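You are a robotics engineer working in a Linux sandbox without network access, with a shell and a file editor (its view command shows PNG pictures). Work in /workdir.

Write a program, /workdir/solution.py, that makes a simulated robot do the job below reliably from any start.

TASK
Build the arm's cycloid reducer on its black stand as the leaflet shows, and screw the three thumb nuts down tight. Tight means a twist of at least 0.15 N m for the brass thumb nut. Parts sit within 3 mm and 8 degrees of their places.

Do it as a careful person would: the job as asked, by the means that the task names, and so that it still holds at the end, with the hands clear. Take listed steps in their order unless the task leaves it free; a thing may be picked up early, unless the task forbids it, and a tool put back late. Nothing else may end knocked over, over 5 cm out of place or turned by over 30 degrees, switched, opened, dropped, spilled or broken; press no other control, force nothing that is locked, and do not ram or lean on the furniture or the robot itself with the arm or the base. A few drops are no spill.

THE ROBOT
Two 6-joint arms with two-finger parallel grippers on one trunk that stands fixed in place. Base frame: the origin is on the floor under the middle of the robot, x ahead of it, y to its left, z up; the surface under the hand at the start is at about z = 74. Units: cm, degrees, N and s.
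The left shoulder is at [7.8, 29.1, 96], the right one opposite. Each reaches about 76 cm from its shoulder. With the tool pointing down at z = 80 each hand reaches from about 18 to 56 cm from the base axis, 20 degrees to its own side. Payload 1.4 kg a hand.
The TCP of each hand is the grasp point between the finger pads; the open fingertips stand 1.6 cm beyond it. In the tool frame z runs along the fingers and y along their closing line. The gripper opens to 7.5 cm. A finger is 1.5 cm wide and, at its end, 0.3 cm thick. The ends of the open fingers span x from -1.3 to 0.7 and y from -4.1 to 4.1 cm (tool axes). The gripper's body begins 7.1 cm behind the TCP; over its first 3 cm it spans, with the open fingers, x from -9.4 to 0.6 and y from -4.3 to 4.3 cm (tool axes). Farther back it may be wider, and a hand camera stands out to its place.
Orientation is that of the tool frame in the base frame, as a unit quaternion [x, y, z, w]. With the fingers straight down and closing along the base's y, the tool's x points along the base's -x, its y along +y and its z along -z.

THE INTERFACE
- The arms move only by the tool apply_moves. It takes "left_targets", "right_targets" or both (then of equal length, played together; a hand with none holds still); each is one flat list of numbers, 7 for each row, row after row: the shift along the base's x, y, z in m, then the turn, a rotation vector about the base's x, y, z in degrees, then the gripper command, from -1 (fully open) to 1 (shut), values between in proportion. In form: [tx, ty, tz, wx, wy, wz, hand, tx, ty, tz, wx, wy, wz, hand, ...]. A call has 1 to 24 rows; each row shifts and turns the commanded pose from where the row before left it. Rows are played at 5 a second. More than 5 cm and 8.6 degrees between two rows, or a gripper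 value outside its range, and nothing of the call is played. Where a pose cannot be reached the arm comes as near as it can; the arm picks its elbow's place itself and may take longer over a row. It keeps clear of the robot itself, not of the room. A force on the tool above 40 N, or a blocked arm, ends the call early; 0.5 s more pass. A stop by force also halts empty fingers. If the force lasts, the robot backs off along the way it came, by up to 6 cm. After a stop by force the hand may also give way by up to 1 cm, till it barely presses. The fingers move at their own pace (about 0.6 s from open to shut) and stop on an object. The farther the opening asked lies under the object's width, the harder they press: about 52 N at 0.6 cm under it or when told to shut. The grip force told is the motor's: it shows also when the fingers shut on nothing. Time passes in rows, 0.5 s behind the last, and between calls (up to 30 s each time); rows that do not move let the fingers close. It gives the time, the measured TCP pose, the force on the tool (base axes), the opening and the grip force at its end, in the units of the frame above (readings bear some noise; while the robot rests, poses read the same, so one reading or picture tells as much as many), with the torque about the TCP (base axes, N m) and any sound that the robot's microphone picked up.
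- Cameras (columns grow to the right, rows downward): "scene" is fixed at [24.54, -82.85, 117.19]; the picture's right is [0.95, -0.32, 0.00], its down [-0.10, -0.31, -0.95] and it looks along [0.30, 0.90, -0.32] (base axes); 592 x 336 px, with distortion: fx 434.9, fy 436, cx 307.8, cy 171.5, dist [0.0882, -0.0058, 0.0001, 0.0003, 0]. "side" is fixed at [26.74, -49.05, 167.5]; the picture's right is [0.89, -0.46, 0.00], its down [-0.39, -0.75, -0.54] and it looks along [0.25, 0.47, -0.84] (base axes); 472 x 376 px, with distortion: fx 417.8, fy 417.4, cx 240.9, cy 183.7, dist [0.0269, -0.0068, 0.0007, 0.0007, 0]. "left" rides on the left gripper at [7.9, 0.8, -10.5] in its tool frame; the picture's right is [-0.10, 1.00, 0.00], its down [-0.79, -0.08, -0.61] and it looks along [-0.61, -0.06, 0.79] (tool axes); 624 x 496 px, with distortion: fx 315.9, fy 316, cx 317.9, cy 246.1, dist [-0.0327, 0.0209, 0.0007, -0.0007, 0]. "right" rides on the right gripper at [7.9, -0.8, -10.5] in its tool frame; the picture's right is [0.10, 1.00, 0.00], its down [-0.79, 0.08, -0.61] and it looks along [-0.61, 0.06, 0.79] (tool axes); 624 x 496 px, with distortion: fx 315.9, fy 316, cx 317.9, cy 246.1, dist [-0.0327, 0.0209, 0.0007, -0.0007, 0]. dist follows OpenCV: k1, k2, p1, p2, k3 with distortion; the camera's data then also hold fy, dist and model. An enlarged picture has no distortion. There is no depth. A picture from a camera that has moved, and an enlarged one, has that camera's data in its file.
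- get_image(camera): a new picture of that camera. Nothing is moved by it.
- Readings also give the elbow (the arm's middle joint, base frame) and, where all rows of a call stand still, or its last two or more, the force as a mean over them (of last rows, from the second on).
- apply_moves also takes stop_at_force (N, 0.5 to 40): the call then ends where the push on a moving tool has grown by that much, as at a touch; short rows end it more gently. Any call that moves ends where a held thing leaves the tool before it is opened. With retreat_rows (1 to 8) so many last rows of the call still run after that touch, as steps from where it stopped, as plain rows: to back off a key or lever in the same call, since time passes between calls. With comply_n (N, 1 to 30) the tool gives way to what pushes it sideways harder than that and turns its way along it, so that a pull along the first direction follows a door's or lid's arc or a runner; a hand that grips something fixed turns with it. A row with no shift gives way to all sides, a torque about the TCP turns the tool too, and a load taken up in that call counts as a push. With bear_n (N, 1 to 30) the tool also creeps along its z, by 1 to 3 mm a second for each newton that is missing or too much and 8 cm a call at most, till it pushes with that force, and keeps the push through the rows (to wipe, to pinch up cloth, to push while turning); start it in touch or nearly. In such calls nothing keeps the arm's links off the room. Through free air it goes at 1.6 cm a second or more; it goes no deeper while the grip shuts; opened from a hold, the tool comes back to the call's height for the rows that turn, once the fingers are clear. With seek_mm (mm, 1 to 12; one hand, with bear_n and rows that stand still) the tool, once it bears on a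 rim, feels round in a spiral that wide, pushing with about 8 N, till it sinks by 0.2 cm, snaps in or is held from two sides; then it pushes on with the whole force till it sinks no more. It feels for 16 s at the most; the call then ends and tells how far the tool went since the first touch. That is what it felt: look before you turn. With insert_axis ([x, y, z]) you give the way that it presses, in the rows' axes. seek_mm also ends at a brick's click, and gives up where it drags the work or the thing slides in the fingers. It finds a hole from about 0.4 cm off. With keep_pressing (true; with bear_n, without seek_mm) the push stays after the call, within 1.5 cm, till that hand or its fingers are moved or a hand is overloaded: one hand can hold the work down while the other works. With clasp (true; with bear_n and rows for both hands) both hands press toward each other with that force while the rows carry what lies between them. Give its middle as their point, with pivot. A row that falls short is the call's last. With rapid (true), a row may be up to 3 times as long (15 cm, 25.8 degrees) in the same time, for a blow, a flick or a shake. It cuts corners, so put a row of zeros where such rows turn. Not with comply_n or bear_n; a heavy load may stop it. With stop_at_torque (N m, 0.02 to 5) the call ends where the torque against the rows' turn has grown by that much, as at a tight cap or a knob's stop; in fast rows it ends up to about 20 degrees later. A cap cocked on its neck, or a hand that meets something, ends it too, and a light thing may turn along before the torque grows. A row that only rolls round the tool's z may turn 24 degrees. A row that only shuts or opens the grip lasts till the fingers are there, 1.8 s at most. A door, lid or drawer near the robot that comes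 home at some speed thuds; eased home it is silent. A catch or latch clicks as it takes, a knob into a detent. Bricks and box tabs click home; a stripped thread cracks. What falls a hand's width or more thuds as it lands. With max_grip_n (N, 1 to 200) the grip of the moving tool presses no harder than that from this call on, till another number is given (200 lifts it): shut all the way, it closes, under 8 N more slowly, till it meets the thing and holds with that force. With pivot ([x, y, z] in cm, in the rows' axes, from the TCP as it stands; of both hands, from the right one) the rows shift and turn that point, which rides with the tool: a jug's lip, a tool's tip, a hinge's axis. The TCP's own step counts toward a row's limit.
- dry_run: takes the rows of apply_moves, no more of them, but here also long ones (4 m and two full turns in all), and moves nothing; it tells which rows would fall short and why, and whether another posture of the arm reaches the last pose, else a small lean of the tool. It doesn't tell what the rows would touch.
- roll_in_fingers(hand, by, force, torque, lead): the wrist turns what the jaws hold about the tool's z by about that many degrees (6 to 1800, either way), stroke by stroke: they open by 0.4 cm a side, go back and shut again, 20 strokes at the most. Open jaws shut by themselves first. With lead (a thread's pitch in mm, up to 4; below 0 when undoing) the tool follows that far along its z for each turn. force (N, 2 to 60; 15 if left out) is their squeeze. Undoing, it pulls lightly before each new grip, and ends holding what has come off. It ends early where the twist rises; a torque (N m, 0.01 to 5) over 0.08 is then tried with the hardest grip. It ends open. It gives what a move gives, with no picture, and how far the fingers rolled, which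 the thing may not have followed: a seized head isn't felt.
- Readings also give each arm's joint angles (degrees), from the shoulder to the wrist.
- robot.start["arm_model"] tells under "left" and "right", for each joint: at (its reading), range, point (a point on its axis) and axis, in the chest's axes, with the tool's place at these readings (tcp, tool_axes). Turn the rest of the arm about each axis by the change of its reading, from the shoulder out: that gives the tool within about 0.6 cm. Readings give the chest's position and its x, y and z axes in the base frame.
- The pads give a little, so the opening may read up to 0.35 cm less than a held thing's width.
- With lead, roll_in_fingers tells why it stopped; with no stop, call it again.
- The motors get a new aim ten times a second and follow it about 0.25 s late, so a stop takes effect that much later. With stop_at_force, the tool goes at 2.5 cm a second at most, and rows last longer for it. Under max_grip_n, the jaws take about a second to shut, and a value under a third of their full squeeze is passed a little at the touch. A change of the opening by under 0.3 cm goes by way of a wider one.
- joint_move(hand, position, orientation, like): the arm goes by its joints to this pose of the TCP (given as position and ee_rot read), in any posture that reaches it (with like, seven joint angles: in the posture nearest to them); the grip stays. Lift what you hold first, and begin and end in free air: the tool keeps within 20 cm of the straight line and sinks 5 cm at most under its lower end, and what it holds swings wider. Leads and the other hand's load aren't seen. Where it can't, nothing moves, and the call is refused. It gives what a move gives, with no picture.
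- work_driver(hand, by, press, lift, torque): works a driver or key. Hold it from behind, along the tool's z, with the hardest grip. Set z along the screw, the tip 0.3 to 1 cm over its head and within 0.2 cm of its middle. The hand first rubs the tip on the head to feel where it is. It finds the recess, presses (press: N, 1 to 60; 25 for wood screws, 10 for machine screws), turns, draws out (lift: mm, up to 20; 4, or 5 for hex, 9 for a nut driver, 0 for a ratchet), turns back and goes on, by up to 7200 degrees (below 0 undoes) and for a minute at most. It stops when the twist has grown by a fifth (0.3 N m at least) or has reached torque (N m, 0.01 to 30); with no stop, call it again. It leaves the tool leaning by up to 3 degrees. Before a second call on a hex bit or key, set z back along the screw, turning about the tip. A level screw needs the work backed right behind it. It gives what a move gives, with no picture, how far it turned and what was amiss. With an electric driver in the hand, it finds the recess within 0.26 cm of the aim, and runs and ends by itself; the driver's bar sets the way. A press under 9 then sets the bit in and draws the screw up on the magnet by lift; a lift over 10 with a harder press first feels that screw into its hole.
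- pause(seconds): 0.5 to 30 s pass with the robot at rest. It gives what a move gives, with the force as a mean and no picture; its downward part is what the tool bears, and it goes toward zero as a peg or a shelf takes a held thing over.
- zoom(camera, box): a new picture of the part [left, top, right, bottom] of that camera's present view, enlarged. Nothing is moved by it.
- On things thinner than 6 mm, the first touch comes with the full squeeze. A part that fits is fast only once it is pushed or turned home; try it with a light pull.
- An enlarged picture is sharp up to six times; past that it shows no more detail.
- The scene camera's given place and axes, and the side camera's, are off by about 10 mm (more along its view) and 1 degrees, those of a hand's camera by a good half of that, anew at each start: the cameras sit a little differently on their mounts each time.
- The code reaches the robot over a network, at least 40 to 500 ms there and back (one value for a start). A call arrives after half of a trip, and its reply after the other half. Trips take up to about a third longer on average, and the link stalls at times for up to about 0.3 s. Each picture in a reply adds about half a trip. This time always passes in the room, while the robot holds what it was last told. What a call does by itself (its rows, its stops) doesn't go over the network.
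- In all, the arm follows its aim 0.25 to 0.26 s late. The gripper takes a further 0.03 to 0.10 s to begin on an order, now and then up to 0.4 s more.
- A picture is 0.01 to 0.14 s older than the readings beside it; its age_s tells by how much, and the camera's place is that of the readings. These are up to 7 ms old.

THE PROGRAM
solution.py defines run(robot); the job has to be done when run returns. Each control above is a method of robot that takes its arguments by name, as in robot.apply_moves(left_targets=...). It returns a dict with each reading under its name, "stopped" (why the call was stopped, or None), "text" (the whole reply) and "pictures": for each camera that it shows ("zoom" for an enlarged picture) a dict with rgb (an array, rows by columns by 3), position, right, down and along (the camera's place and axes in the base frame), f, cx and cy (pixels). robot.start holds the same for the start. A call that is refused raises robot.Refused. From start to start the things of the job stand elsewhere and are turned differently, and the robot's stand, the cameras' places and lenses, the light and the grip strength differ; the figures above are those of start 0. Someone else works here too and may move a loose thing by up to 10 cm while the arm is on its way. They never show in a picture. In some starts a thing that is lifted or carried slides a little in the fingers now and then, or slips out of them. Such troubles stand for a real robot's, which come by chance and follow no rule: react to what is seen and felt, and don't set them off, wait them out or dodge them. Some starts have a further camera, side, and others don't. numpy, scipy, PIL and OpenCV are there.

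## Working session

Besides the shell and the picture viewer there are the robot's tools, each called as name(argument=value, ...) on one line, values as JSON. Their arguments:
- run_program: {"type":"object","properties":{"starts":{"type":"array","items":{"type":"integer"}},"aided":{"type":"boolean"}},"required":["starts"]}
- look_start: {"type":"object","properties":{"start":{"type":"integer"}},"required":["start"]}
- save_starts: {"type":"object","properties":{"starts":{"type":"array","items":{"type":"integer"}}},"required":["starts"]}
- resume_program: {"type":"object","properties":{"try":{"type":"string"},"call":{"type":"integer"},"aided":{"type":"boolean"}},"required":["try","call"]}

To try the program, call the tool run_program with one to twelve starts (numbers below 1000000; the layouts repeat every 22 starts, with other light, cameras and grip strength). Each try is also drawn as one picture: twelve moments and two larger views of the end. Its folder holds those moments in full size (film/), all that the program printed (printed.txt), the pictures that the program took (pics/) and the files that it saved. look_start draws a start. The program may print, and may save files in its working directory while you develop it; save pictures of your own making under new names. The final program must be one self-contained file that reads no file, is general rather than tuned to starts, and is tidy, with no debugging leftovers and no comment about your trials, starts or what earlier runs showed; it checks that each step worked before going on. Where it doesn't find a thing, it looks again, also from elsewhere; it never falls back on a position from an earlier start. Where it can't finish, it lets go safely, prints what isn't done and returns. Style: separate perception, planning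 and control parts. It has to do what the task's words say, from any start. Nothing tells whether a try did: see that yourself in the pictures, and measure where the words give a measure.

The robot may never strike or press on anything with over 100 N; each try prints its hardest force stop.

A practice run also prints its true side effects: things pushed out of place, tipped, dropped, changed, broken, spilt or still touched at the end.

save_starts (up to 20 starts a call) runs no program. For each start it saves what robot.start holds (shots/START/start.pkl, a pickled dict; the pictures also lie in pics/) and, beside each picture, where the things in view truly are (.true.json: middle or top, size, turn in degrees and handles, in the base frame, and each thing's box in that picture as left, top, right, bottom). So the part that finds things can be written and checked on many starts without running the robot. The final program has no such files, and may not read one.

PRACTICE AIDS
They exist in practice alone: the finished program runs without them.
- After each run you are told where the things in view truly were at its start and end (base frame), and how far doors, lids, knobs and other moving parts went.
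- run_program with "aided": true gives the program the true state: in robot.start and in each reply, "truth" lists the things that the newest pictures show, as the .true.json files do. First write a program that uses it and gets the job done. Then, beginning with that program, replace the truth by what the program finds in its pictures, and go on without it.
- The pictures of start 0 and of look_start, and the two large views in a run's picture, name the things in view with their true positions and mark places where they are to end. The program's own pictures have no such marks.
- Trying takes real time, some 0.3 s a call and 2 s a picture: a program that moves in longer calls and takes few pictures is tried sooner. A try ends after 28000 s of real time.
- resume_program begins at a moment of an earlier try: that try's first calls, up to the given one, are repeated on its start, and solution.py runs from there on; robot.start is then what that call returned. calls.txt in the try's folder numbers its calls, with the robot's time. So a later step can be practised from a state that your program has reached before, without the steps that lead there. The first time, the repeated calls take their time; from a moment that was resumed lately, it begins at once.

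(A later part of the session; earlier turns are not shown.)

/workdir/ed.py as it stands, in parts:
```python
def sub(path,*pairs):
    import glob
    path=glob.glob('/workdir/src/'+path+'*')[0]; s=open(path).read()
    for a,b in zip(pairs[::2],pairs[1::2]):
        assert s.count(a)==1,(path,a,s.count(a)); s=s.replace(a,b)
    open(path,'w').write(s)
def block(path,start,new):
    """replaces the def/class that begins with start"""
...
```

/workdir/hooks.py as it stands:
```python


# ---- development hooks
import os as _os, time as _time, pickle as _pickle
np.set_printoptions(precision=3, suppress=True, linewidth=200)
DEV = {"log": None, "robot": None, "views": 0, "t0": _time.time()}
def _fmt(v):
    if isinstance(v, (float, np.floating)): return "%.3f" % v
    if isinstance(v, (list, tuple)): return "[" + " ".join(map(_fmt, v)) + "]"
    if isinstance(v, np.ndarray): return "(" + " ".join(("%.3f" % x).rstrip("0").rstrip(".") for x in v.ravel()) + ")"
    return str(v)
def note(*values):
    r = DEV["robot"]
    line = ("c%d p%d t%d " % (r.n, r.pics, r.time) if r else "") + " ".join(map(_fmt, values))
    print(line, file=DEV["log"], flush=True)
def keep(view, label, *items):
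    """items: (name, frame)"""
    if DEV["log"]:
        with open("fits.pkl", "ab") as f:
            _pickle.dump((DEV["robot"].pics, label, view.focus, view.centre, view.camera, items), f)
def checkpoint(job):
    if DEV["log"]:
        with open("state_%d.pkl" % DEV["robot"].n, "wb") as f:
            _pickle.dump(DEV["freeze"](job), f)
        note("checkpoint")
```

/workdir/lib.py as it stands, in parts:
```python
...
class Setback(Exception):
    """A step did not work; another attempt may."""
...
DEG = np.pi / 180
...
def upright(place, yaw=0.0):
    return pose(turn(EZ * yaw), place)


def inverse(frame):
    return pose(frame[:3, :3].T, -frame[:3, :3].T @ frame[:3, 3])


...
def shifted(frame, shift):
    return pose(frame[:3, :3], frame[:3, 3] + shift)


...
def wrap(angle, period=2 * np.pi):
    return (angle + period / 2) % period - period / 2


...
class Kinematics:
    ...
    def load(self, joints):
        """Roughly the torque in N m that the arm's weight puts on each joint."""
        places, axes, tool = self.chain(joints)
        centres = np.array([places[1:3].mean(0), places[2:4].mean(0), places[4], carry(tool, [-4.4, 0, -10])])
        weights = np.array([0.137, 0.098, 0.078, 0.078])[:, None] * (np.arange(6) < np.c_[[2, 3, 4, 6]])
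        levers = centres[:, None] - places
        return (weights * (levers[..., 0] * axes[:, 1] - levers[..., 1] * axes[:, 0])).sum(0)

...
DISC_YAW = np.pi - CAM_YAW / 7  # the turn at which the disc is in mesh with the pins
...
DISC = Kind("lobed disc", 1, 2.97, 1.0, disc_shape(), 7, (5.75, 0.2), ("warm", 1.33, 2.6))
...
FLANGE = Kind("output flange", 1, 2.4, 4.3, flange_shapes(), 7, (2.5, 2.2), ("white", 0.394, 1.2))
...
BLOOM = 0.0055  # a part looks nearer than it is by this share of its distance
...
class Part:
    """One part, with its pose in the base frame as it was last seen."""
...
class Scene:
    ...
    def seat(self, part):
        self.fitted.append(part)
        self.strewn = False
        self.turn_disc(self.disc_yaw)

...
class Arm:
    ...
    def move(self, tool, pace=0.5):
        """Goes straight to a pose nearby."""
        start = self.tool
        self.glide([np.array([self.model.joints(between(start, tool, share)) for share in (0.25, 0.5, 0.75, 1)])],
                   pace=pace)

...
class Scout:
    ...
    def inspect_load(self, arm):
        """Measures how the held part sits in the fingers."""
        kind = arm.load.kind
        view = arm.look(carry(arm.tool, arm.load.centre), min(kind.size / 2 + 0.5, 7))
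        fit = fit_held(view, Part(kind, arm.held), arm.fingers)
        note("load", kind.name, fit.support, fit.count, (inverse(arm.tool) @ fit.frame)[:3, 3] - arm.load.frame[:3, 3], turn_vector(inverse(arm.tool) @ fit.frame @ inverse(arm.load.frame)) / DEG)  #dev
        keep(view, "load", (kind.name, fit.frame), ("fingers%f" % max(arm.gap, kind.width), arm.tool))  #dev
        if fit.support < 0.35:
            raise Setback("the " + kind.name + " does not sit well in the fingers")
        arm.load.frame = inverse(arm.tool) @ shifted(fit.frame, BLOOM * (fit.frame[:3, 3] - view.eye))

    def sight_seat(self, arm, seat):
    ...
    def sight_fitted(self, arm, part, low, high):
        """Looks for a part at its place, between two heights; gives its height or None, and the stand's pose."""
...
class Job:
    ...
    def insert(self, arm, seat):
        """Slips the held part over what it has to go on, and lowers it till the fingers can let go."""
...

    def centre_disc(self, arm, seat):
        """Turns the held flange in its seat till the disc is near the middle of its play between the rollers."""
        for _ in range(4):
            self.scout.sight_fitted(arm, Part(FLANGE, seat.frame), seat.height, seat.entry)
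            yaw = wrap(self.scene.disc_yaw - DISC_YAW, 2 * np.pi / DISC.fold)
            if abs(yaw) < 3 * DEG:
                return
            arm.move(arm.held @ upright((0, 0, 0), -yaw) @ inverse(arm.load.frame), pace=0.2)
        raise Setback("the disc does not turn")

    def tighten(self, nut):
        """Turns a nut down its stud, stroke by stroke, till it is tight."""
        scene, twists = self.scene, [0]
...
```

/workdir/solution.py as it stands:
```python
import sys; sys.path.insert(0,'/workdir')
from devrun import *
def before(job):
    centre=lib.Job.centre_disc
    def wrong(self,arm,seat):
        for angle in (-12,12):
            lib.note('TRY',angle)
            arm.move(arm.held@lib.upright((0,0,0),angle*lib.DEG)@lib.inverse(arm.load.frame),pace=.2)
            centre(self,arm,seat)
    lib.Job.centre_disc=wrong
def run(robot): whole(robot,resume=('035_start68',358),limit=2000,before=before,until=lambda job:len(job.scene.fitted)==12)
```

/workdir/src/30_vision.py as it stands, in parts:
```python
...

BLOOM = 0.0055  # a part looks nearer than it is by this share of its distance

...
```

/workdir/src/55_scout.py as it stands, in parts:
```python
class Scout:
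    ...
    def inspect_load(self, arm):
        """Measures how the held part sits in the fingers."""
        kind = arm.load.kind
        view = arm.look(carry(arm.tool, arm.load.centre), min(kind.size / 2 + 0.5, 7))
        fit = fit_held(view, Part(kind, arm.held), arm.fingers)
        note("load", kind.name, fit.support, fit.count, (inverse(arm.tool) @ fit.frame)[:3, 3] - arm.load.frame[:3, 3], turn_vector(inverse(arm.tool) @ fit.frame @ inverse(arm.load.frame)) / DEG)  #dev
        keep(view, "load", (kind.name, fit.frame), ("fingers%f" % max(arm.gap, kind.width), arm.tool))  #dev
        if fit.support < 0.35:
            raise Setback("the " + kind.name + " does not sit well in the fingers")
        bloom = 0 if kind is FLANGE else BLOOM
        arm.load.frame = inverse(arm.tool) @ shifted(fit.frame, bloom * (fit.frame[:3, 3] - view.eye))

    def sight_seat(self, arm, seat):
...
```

```bash
cd /workdir; cat > /tmp/e.py <<'E'
import sys; sys.path.insert(0,'/workdir')
from ed import *
block('60','def centre_disc','''    def centre_disc(self, arm, seat):
        """Turns the held flange in its seat till the disc is near the middle of its play between the rollers."""
        flange = arm.held
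        for tolerance in np.linspace(3, 5, 5) * DEG:
            self.scout.sight_fitted(arm, Part(FLANGE, seat.frame), seat.height, seat.entry)
            yaw = wrap(self.scene.disc_yaw - DISC_YAW, 2 * np.pi / DISC.fold)
            if abs(yaw) < tolerance:
                return
            flange = flange @ upright((0, 0, 0), -yaw)
            arm.move(flange @ inverse(arm.load.frame), pace=0.2)
        raise Setback("the disc does not turn")
''')
sub('55',"""        arm.load.frame = inverse(arm.tool) @ shifted(fit.frame, BLOOM * (fit.frame[:3, 3] - view.eye))
""","""        bloom = 0 if kind is FLANGE else BLOOM
        arm.load.frame = inverse(arm.tool) @ shifted(fit.frame, bloom * (fit.frame[:3, 3] - view.eye))
""")
sub('30',"BLOOM = 0.0055  # a part looks nearer than it is by this share of its distance","BLOOM = 0.0055  # most parts look nearer than they are by this share of their distance")
E
python /tmp/e.py; cat build.sh chk.py; sed -n 75,448p src/40_plan.py
```

```text
#!/bin/bash
# lib.py = all sources with development hooks; "final" writes solution.py without them
cd /workdir; cat src/*.py hooks.py > lib.py
if [ "$1" = final ]; then cat src/*.py | grep -v '#dev$' > solution.py; fi
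"""static check of the final file: undefined and unused names, long lines"""
import ast,builtins,sys,re,subprocess
src=subprocess.run("cat src/*.py | grep -v '#dev$'",shell=True,capture_output=True,text=True).stdout; t=ast.parse(src); ns={}; exec(compile(t,'f','exec'),ns)
words=re.findall(r'\w+',src)
from collections import Counter; C=Counter(words)
for n in ast.walk(t):
    if isinstance(n,(ast.FunctionDef,ast.ClassDef)) and C[n.name]<2 and n.name!='run': print('unused def',n.name)
    if isinstance(n,ast.Attribute) and isinstance(n.ctx,ast.Store) and not any(isinstance(m,ast.Attribute) and m.attr==n.attr and isinstance(m.ctx,ast.Load) for m in ast.walk(t)): print('unused attr',n.attr)
for k in ns:
    if C[k]==1: print('unused global',k)
tops=[f for n in t.body for f in ([n] if isinstance(n,ast.FunctionDef) else n.body if isinstance(n,ast.ClassDef) else []) if isinstance(f,ast.FunctionDef)]
for f in tops:
    st={n.id for n in ast.walk(f) if isinstance(n,ast.Name) and isinstance(n.ctx,ast.Store)}|{n.arg for n in ast.walk(f) if isinstance(n,ast.arg)}|{n.name for n in ast.walk(f) if isinstance(n,(ast.FunctionDef,ast.ExceptHandler)) and n is not f and n.name}
    ld={n.id for n in ast.walk(f) if isinstance(n,ast.Name) and isinstance(n.ctx,ast.Load)}
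    for n in ld-st-set(ns)-set(dir(builtins)): print('undefined',n,'in',f.name)
    for n in st-ld-{'_','self'}: print('unused',n,'in',f.name)
print(len(src.split('\n')),'lines; long:',sum(len(l)>120 for l in src.split('\n')))
            size = np.hypot(half_x, half_y) + radius
            if top > low[2] and low[0] - size < x < high[0] + size and low[1] - size < y < high[1] + size:
                index = np.nonzero(points[:, 2] < top + reach)[0]
                local = np.abs((points[index, :2] - (x, y)) @ turn(EZ * yaw)[:2, :2]) - (half_x, half_y)
                yield index, length(local.clip(0)) + local.max(1).clip(None, 0) - radius, points[index, 2] - top

    def clearance(self, points, ground=True):
        flat = points.reshape(-1, 3)
        free = flat[:, 2] - ground * self.ground[self.chart.cells(flat)]
        for index, beside, above in self._near(flat, 2):
            free[index] = np.minimum(free[index], np.maximum(beside, above))
        return free.reshape(points.shape[:-1])

    def intrusion(self, centres, radii):
        """How deep each ball reaches into a box; a thin post may pass between the points of a skin, but not this."""
        flat, gaps = centres.reshape(-1, 3), np.full(centres.size // 3, np.inf)
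        for index, beside, above in self._near(flat, radii.max()):
            gaps[index] = np.minimum(gaps[index], np.hypot(beside.clip(0), above.clip(0)))
        return (radii - gaps.reshape(centres.shape[:-1])).clip(0)

    def lift(self, points, margin):
        """How far each point has to rise to pass over everything by the margin."""
        flat = points.reshape(-1, 3)
        free = flat[:, 2] - self.ground[self.chart.cells(flat)]
        by_beam = length(flat[:, :2] - flat[:, :2].clip(*BEAM[:, :2])) < 4.5
        free[by_beam] = np.minimum(free, flat[:, 2] - BEAM[1, 2] - 2.5)[by_beam]
        for index, beside, above in self._near(flat, margin):
            free[index] = np.minimum(free[index], np.where(beside < margin, above, np.inf))
        return np.maximum(margin - free, 0).reshape(points.shape[:-1])


def poses_of(axes, places):
    tools = np.zeros(axes.shape[:-2] + (4, 4))
    tools[..., :3, :3], tools[..., :3, 3], tools[..., 3, 3] = axes, places, 1
    return tools


def swept(tools, points):
    """Points of the tool's frame at each of several poses."""
    return points @ np.swapaxes(tools[..., :3, :3], -1, -2) + tools[..., None, :3, 3]


def grasps(part):
    """The tool poses, by tilt and yaw, that pinch a part where it is.

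    A hand that lies flat to reach far takes the part higher up and nearer, to keep its camera off the table.
    """
    kind, axes = part.kind, turn(EZ * part.yaw) @ HAND_AXES
    heights = kind.grip_height + FLATNESS * min(kind.height - kind.grip_height - 0.7, 1)
    setbacks = FLATNESS * min(0.1 * kind.width, 0.3)
    if part.lying:
        heights, setbacks = np.full(len(TILTS), max(kind.width / 2 - 0.65, 0.2)), 0.25 * kind.height * np.sign(TILTS)
    elif part.by_top:
        heights = np.full(len(TILTS), min(kind.height - 0.55, kind.grip_height + 1.1))
    lowest_tip = (axes[..., 2, :] @ (FINGERTIP - PINCH).T).min(-1, keepdims=True)
    pinch = part.foot + EZ * (heights[:, None, None] - lowest_tip) - setbacks[:, None, None] * toward(part.yaw + YAWS)
    tools = poses_of(axes, pinch - axes @ PINCH)
    return part.frame @ inverse(upright(part.foot, part.yaw)) @ tools if part.aslant else tools


def opening_for(kind, by_top=False):
    return min(kind.width + (1.0 if by_top else 1.6), WIDEST)


def stretch_costs(joints):
    elbow = -joints[..., 2] / DEG
    return 1.5 * (elbow / 30 - 1).clip(0) ** 2 + ((elbow - 50) / 6).clip(0) ** 2 + ((elbow - 56) / 3).clip(0) ** 2


def off_body(points):
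    """How far points are from the robot's own body; negative inside it."""
    beyond = [np.maximum(low - points, points - high) for low, high in (BEAM, TRUNK)]
    return np.min([length(part.clip(0)) + part.max(-1).clip(None, 0) for part in beyond], 0)


def posture_costs(model, tools, obstacles, gap, watched=PINCH):
    """How awkward each tool pose is, with the camera watching a point of the tool's frame."""
    joints = model.rough_joints(tools)
    room = model.kinematics.room(joints)
    costs, usable = np.full(room.shape, np.inf), room > 3 * DEG
    if usable.any():
        points, berths = hand_points(gap, model.mount)
        skin = swept(tools[usable], points)
        intrusion = obstacles.intrusion(swept(tools[usable], HAND_BULK[:, :3]), HAND_BULK[:, 3])
        shortfall = np.c_[berths - obstacles.clearance(skin), intrusion].max(-1)
        crowded = (4 - off_body(skin[:, ::3]).min(-1)).clip(0)
        sight_line = np.linspace(watched, model.mount[:3, 3], 24)[2:]
        blocked = obstacles.clearance(swept(tools[usable], sight_line)).min(-1) < 0.3
        cramped = (1 - room[usable] / (20 * DEG)).clip(0)
        twisted = length(joints[usable][:, 4:] / (60 * DEG, 80 * DEG))
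        costs[usable] = (40 * shortfall + 0.5 * crowded ** 2 + 2 * blocked + 3 * cramped ** 2 + twisted ** 2
                         + stretch_costs(joints[usable]))
    for axes in obstacles.shunned:
        costs += 1.5 * np.exp(-((tools[..., :3, :3] - axes) ** 2).sum((-1, -2)) / (25 * DEG) ** 2)
    return costs


def grasp_costs(model, part, obstacles, gap):
    tools = grasps(part)
    costs = posture_costs(model, tools, obstacles, gap) + ((TILTS[:, None] - 14 * DEG) / (35 * DEG)) ** 2
    raised = model.rough_joints(upright(5 * EZ) @ tools)
    costs += np.where(model.kinematics.room(raised) > 3 * DEG, stretch_costs(raised), np.inf)
    if part.lying:
        askew = np.abs(wrap(YAWS - np.pi * (TILTS[:, None] > 0), 2 * np.pi if part.kind is FLANGE else np.pi))
        costs[TILTS == 0] = np.inf
        costs += np.where(askew < 25 * DEG, (askew / (8 * DEG)) ** 2, np.inf)
    elif part.kind.width > 4:  # a shallow pinch may squeeze a wide part out
        costs += 6 * FLATNESS[:, None]
        costs[:, np.arange(len(YAWS)) % (3 if part.kind is DISC else 1) > 0] = np.inf
    return costs


def pick_costs(models, part, obstacles, by_top=False):
    """For each hand, the costs of the grasps of a loose part. One that is hemmed in is taken by its top."""
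    def costs(high):
        part.by_top = high
        return {hand: grasp_costs(model, part, obstacles, opening_for(part.kind, high)) + 4 * (high and not by_top)
                for hand, model in models.items()}

    roomy = costs(by_top)
    tight = costs(True) if np.min(list(roomy.values())) > 7 else roomy
    part.by_top = by_top or np.min(list(tight.values())) < np.min(list(roomy.values()))
    return tight if part.by_top else roomy


def least_cost(models, part, obstacles):
    return min(grasp_costs(model, part, obstacles, opening_for(part.kind)).min() for model in models.values())


def seat_costs(models, scene, seat):
    """Each hand's costs of the grasps at a seat. The flange is held more aslant, so that the camera sees its pins."""
    part = Part(seat.kind, scene.stand @ seat.at(seat.release))
    least, most = DEG * np.array((28, 34) if seat.kind is FLANGE else (4, 26))
    off_tilt = (TILTS - TILTS.clip(least, most))[:, None] / ((5 if seat.kind is FLANGE else 9) * DEG)
    return {hand: grasp_costs(model, part, Obstacles(scene), seat.kind.width + 0.7)
            + np.minimum(off_tilt ** 2, 2 * abs(off_tilt)) for hand, model in models.items()}


def carry_costs(first, last, fold):
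    """Costs of taking a part with one grasp and leaving it with another, by its turn, the tilt and the first yaw."""
    count = len(YAWS)
    period = count // (fold or count)
    last = np.tile(last.reshape(len(last), -1, period).min(1), count // period)
    return np.array([first + np.roll(last, -turns, 1) for turns in range(period)])


class Carry:
    """One move of a part by one hand.

    grasp: the tool's pose as it takes the part. spot: where the part is set down, with the tool's axes there.
    means: "pinch", or else what slides it along the table: the "push" of a finger, a "hook" in its bore or the
    flange as a "rake". shift: the way that it slides. raking: the costs of the flange's grasps for that.
    """

    def __init__(self, cost, part, hand=None, grasp=None, spot=None, means="pinch", shift=None, raking=None):
        self.cost, self.part, self.hand, self.grasp, self.spot = cost, part, hand, grasp, spot
        self.means, self.shift, self.raking = means, shift, raking

    def __lt__(self, other):
        return self.cost < other.cost

    @property
    def opening(self):
        return {"push": WIDEST, "hook": 0.1}.get(self.means, opening_for(self.part.kind, self.part.by_top))


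def free_spots(scene, obstacles, kind, bases, count=3):
    """Bare places on the table, handy to arms that stand at the given bases."""
    places = scene.chart.places
    level = np.dstack([places, np.full(places.shape[:2], TABLE + 0.5)])
    free = scene.bare.copy()
    free[free] = obstacles.clearance(level[free]) > 0.2
    room = cv2.distanceTransform(free.astype(np.uint8), cv2.DIST_L2, 5) * scene.chart.cell - kind.radius
    score = 100 + 2 * np.minimum(room, 4.5) - sum(((length(places - base[:2]) - 42) / 7) ** 2 for base in bases)
    return [np.r_[places[cell], TABLE] for cell in peaks(score * (room > 1.5), 1, 4 / scene.chart.cell, count)]


def plan_carry(models, scene, parts, placing, direct=True, by_top=False):
    """The best next carry that gets one of the parts into a hand, or closer to it.

    placing: each hand's costs of the grasps where the part is wanted. Unless direct, it is only brought closer.
    """
    picking = {(part, hand): costs for part in parts
               for hand, costs in pick_costs(models, part, Obstacles(scene, part), by_top).items()}
    options = [Carry(70, parts[0])]  # what costs more would knock against something
    for part, hand in picking:
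        if direct and hand in placing and not part.lying:
            costs = carry_costs(picking[part, hand], placing[hand], part.kind.fold)[0]
            options.append(Carry(costs.min(), part, hand, grasps(part)[lowest(costs)]))
    detour = 3.0
    part = min(picking, key=lambda key: picking[key].min() + 5 * key[0].lying)[0]
    easiest = min(picking[part, hand].min() for hand in models)
    slide = plan_slide(models, scene, part, easiest)
    if easiest > 6: note("plan slide", part.kind.name, part.foot, easiest, slide.cost, slide.hand, slide.shift, slide.means)  #dev
    if slide.hand:
        return slide
    for hands in itertools.product(models, placing):
        if picking[part, hands[0]].min() + placing[hands[1]].min() + detour < min(options).cost:
            options += relays(models, scene, part, hands, picking[part, hands[0]] + detour, placing[hands[1]])
    note("plan", part.kind.name, [(o.hand, o.cost, o.spot is not None) for o in sorted(options)[:3]], [(h, c.min()) for h, c in placing.items()])  #dev
    return min(options)


def plan_fetch(models, scene):
    """The next carry that brings up a part which the finished reducer would stand in the way of."""
    seats, finished = open_seats(scene), copy.copy(scene)
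    finished.loose, finished.fitted = [], [Part(seat.kind, seat.frame) for seat in seats]
    hindrance, options = Obstacles(finished), [Carry(np.inf, None)]
    for kind, seat in {seat.kind: seat for seat in seats}.items():
        remote = [part for part in sorted(scene.spare(kind), key=lambda part: -part.support)[:kind.count]
                  if length(part.foot[:2]) > length(scene.stand[:2, 3]) and least_cost(models, part, hindrance) > 7]
        if remote:
            options.append(plan_carry(models, scene, remote, seat_costs(models, scene, seat), direct=False))
    return min(options)


def tippings(part):
    """By how many steps the hand may tilt with a part, and a toll for the lean that the part is left with."""
    if not part.lying:
        return [(0, 0)]
    counts = (42, 45, 48) if part.kind is FLANGE else (40, 43)
    return [(0, 12)] + [(side * count, (counts[-1] - count) / 4) for count in counts for side in (1, -1)]


def relays(models, scene, part, hands, picking, placing):
    """Carries by the first hand to spots from which the second can take the part to its seat.

    A part that lies on its side is stood up on the way by tilting the hand, or else laid down where that is easier.
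    """
    kind, obstacles = part.kind, Obstacles(scene, part)
    for spot in free_spots(scene, obstacles, kind, [models[hand].kinematics.base for hand in hands]):
        standing = Part(kind, upright(spot))
        tools = grasps(standing)
        leaving, taking = (posture_costs(models[hand], tools, obstacles, opening_for(kind)) for hand in hands)
        onward = carry_costs(placing, taking, kind.fold).min((1, 2), keepdims=True)
        for tipping, toll in tippings(part):
            tilts = np.arange(len(TILTS)) + tipping
            tipped = np.where(((tilts >= 0) & (tilts < len(TILTS)))[:, None], np.roll(leaving, -tipping, 0), np.inf)
            costs = carry_costs(picking, tipped, kind.fold) + onward + toll
            if np.isfinite(costs.min()):
                turns, tilt, yaw = lowest(costs)
                yaws = (yaw + np.arange(turns, len(YAWS), len(costs))) % len(YAWS)
                axes = tools[tilt + tipping, yaws[tipped[tilt, yaws].argmin()], :3, :3]
                yield Carry(costs.min(), part, hands[0], grasps(part)[tilt, yaw], pose(axes, spot))


def slides(models, hand, obstacles, part, tools, way, gap, watched, sweeper, bound):
    """Shifts of a part along a way, and the costs of making them with each tool pose, as far as these may stay
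    under the bound. The sweeper is the widest part that moves."""
    rim = sweeper.foot + sweeper.spread * toward(YAWS) + 0.5 * EZ
    costs, toll = posture_costs(models[hand], tools, obstacles, gap, watched), 0
    for shift in np.outer(range(2, 13, 2), way):
        toll += 0.3 + 6 * (obstacles.clearance(rim + shift).min() < 0.1)
        live = costs + toll < bound
        if not live.any():
            break
        further = posture_costs(models[hand], upright(shift) @ tools[live], obstacles, gap, watched)
        costs[live] = np.maximum(costs[live], further)
        yield shift, costs + toll + least_cost(models, Part(part.kind, shifted(part.frame, shift)), obstacles) / 2


def plan_slide(models, scene, part, easiest):
    """How to slide a part to where it can be pinched, where the cost of its easiest grasp makes that worthwhile."""
    slide = Carry(min(easiest, 25), part)
    if easiest > 6 and part.kind.face[0] > 1.2 and not (part.lying or part.aslant or scene.over_stand(part)):
        slide = plan_hook(models, scene, part, slide)
    if easiest > 13 and slide.hand is None:
        slide = plan_push(models, scene, part, plan_rake(models, scene, part, Carry(min(easiest - 6, 60), part)))
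    return slide


def plan_hook(models, scene, part, best):
    """How the shut fingertips, the steeper the better, draw a part by its bore, if that beats the best."""
    obstacles = Obstacles(scene, part)
    for slant, swing, side, hand in itertools.product((0, -25, 25, -50, 50), (0, -14, 14), (1, -1), models):
        bearing, corner = heading(part.foot - models[hand].kinematics.base), FINGERTIP[0] - side * 0.2 * EY
        axes, way = turn(EZ * (bearing + swing * DEG)) @ ROLLED_AXES[side], -toward(bearing + slant * DEG)
        tools = poses_of(axes, part.top - 0.45 * EZ - 0.2 * toward(bearing) - axes @ corner)
        for shift, costs in slides(models, hand, obstacles, part, tools, way, 0, corner, part, best.cost):
            costs = costs + 4 * (1 + axes[:, 2, 2]) + (length(shift) < 3)
            best = min(best, Carry(costs.min(), part, hand, tools[costs.argmin()], means="hook", shift=shift))
    return best


def plan_push(models, scene, part, best):
    """How the lower finger of the open, rolled hand sweeps a part aside, if that beats the best."""
    obstacles = Obstacles(scene, part)
    radius = part.spread if part.lying else part.kind.width / 2
    waist = part.foot + min(part.top[2] - part.foot[2] - 0.6, 1.5 if part.kind is COVER else 0.85) * EZ
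    for swing, side, hand in itertools.product(sorted(range(-66, 67, 6), key=abs), (1, -1), models):
        yaw = heading(part.foot - models[hand].kinematics.base) + swing * DEG
        way, corner = toward(yaw + side * np.pi / 2), FINGERTIP[0] - side * WIDEST / 2 * EY
        axes = turn(EZ * yaw) @ ROLLED_AXES[side]
        tools = poses_of(axes, waist + radius * (0.3 * toward(yaw) - way) - axes @ corner)
        for shift, costs in slides(models, hand, obstacles, part, tools, way, WIDEST, corner, part, best.cost):
            best = min(best, Carry(costs.min(), part, hand, tools[costs.argmin()], means="push", shift=shift))
    return best


def cage_for(scene, part):
    """The flange as it stands over a small part with its pins round it, as far from the stand as they allow."""
    local, slack = carry(inverse(scene.stand), part.foot), max(1.6 - part.spread, 0)
    side = np.abs(local[:2]).argmax()
    outward = np.sign(local[side]) * scene.stand[:3, side]
    cage = Part(FLANGE, upright(part.top - 0.8 * EZ + np.clip(11.5 - abs(local[side]), 0, slack) * outward))
    cage.by_top = True
    return cage


def plan_rake(models, scene, part, best):
    """How the flange, set over a small part, draws it along, if that beats the best."""
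    if part.spread > 1.4 or not scene.spare(FLANGE):
        return best
    obstacles, cage = Obstacles(scene, part, *scene.spare(FLANGE)), cage_for(scene, part)
    tools, effort = grasps(cage), 7 + 8 * (part.spread < 0.7)  # a slim part may slip out between the pins
    for way, hand in itertools.product(toward(YAWS[::2]), models):
        for shift, costs in slides(models, hand, obstacles, part, tools, way, FLANGE.width, PINCH, cage,
                                   best.cost - effort):
            grasp = tools[lowest(costs)]
            best = min(best, Carry(costs.min() + effort, part, hand, grasp, means="rake", shift=shift, raking=costs))
    return best


def in_sight(model, obstacles, part, tool):
    """The share of a part's top that the hand's camera sees past the obstacles."""
    rim = part.top + min(part.kind.radius, 1) * toward(YAWS[::7])
    camera = tool @ model.mount
    local = carry(inverse(camera), rim)
    framed = (np.abs(local[:, :2]) < (LENS[2] / 2 - 25) / LENS[0] * local[:, 2:]).all(1)
    return (framed & (obstacles.clearance(np.linspace(rim, camera[:3, 3], 60)[2:]) > 0).all(0)).mean()


def over(part, grasp):
    """The pose above a grasp at which the fingers clear the part."""
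    return shifted(grasp, EZ * (max(part.kind.height - part.kind.grip_height, 1.2) + 2.2))


def lookout(model, obstacles, part, grasp):
    """The lowest pose over a grasp from which the camera sees the part, or else one with the wrist rolled."""
    outward = toward(heading(part.foot - model.kinematics.base))
    for extra in range(0, 11, 2):
        tool = shifted(over(part, grasp), extra * (EZ + 0.25 * outward))
        joints = model.joints(tool)
        easy = model.kinematics.room(joints) > 0 and stretch(joints) < stretch(model.joints(grasp)) + 10
        if easy and in_sight(model, obstacles, part, tool) > 0.7:
            return tool
    views = [viewpoint(model, obstacles, part.centre, distance, 20 * DEG, roll=roll * DEG)
             for distance in (20, 25, 30) for roll in (-90, -45, 0, 45, 90)]
    return min(views, key=lambda view: view[0] - 30 * in_sight(model, obstacles, part, view[1]))[1]


def resting_spot(model, scene, tool, load):
    """Where and how the hand can set down what it holds without tilting it."""
    obstacles, options = Obstacles(scene), []
    for spot in free_spots(scene, obstacles, load.kind, [model.kinematics.base]):
        tools = np.array([upright(spot, yaw) for yaw in YAWS]) @ shifted(tool, -Part(load.kind, tool @ load.frame).foot)
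        costs = posture_costs(model, tools, obstacles, opening_for(load.kind))
        options.append((costs.min(), pose(tools[costs.argmin(), :3, :3], spot)))
    if not options:
        raise Setback("there is no free place on the table")
    return min(options, key=lambda option: option[0])[1]


def best_turn(model, obstacles, load, frames, count):
    """Of so many even turns of a held part about its axis, the one that suits the arm at all of these poses."""
    turns = np.array([upright((0, 0, 0), yaw) for yaw in np.arange(count) * 2 * np.pi / count])
    costs = sum(posture_costs(model, frame @ turns @ inverse(load.frame), obstacles, load.kind.width + 0.7)
                for frame in frames)
    note("best turn", costs.min() / len(frames))  #dev
    if not np.isfinite(costs.min()):
        raise Setback("the place is out of reach with this grasp")
    return turns[costs.argmin()]
```

```bash
cd /workdir; ./build.sh final; python chk.py; grep -n "\.force\|fit\.count\|note(\|keep(\|checkpoint\|#dev" solution.py | head; nproc; free -g | head -2; df -h /workdir | tail -1
```

```text
unused def __lt__
2570 lines; long: 0
2
               total        used        free      shared  buff/cache   available
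Mem:               3           0           3           0           0           3
/dev/vda        252G   21G   61G  25% /
```

View /workdir/runs/040_start74/film.png

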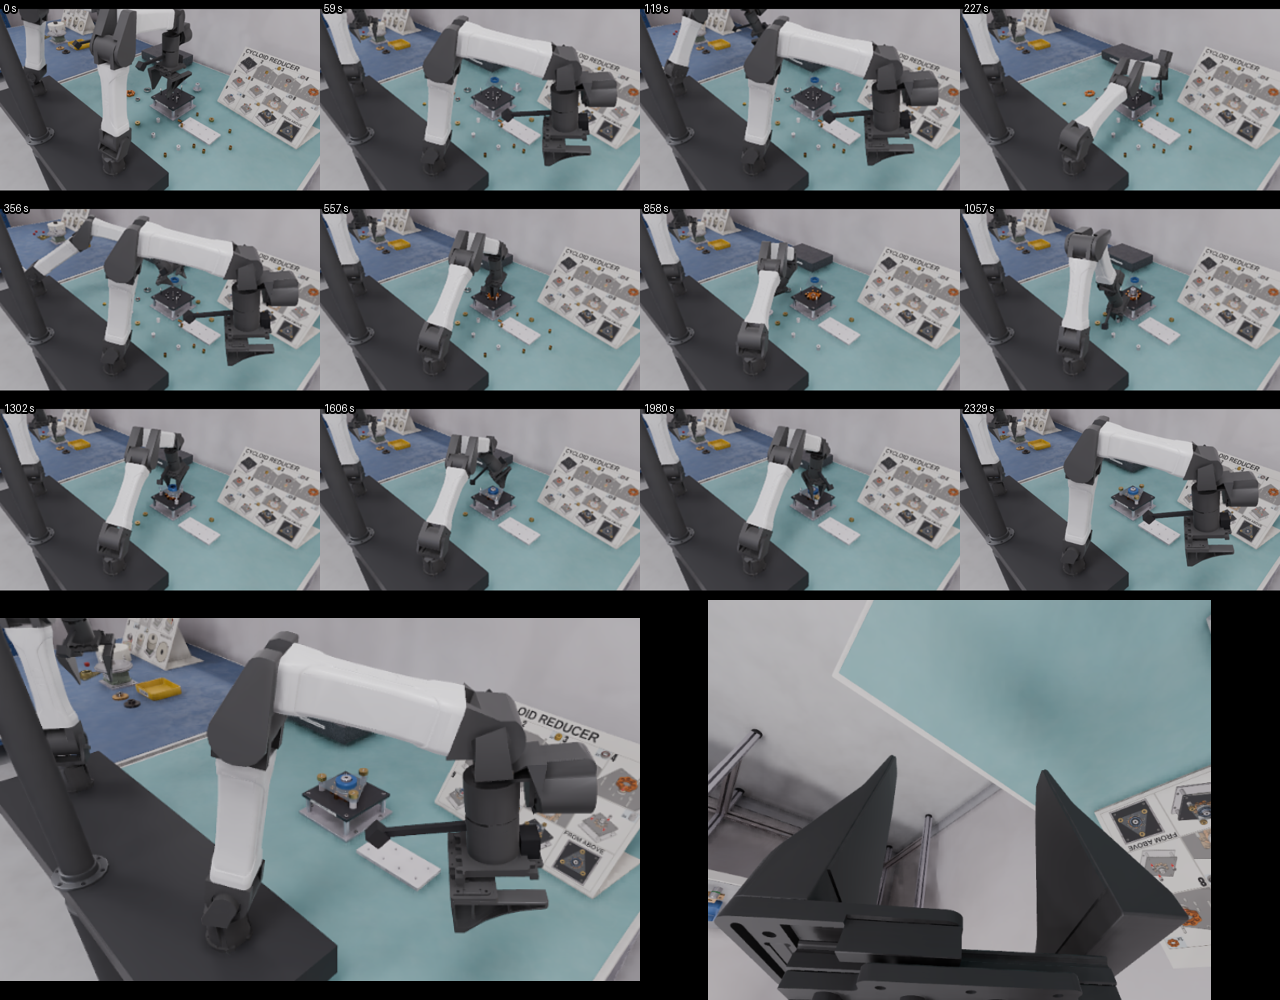

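```bash
cd /workdir; rm -rf src_044; cp -r src src_044; cp solution.py final_044.py
```

```text
(no output)
```

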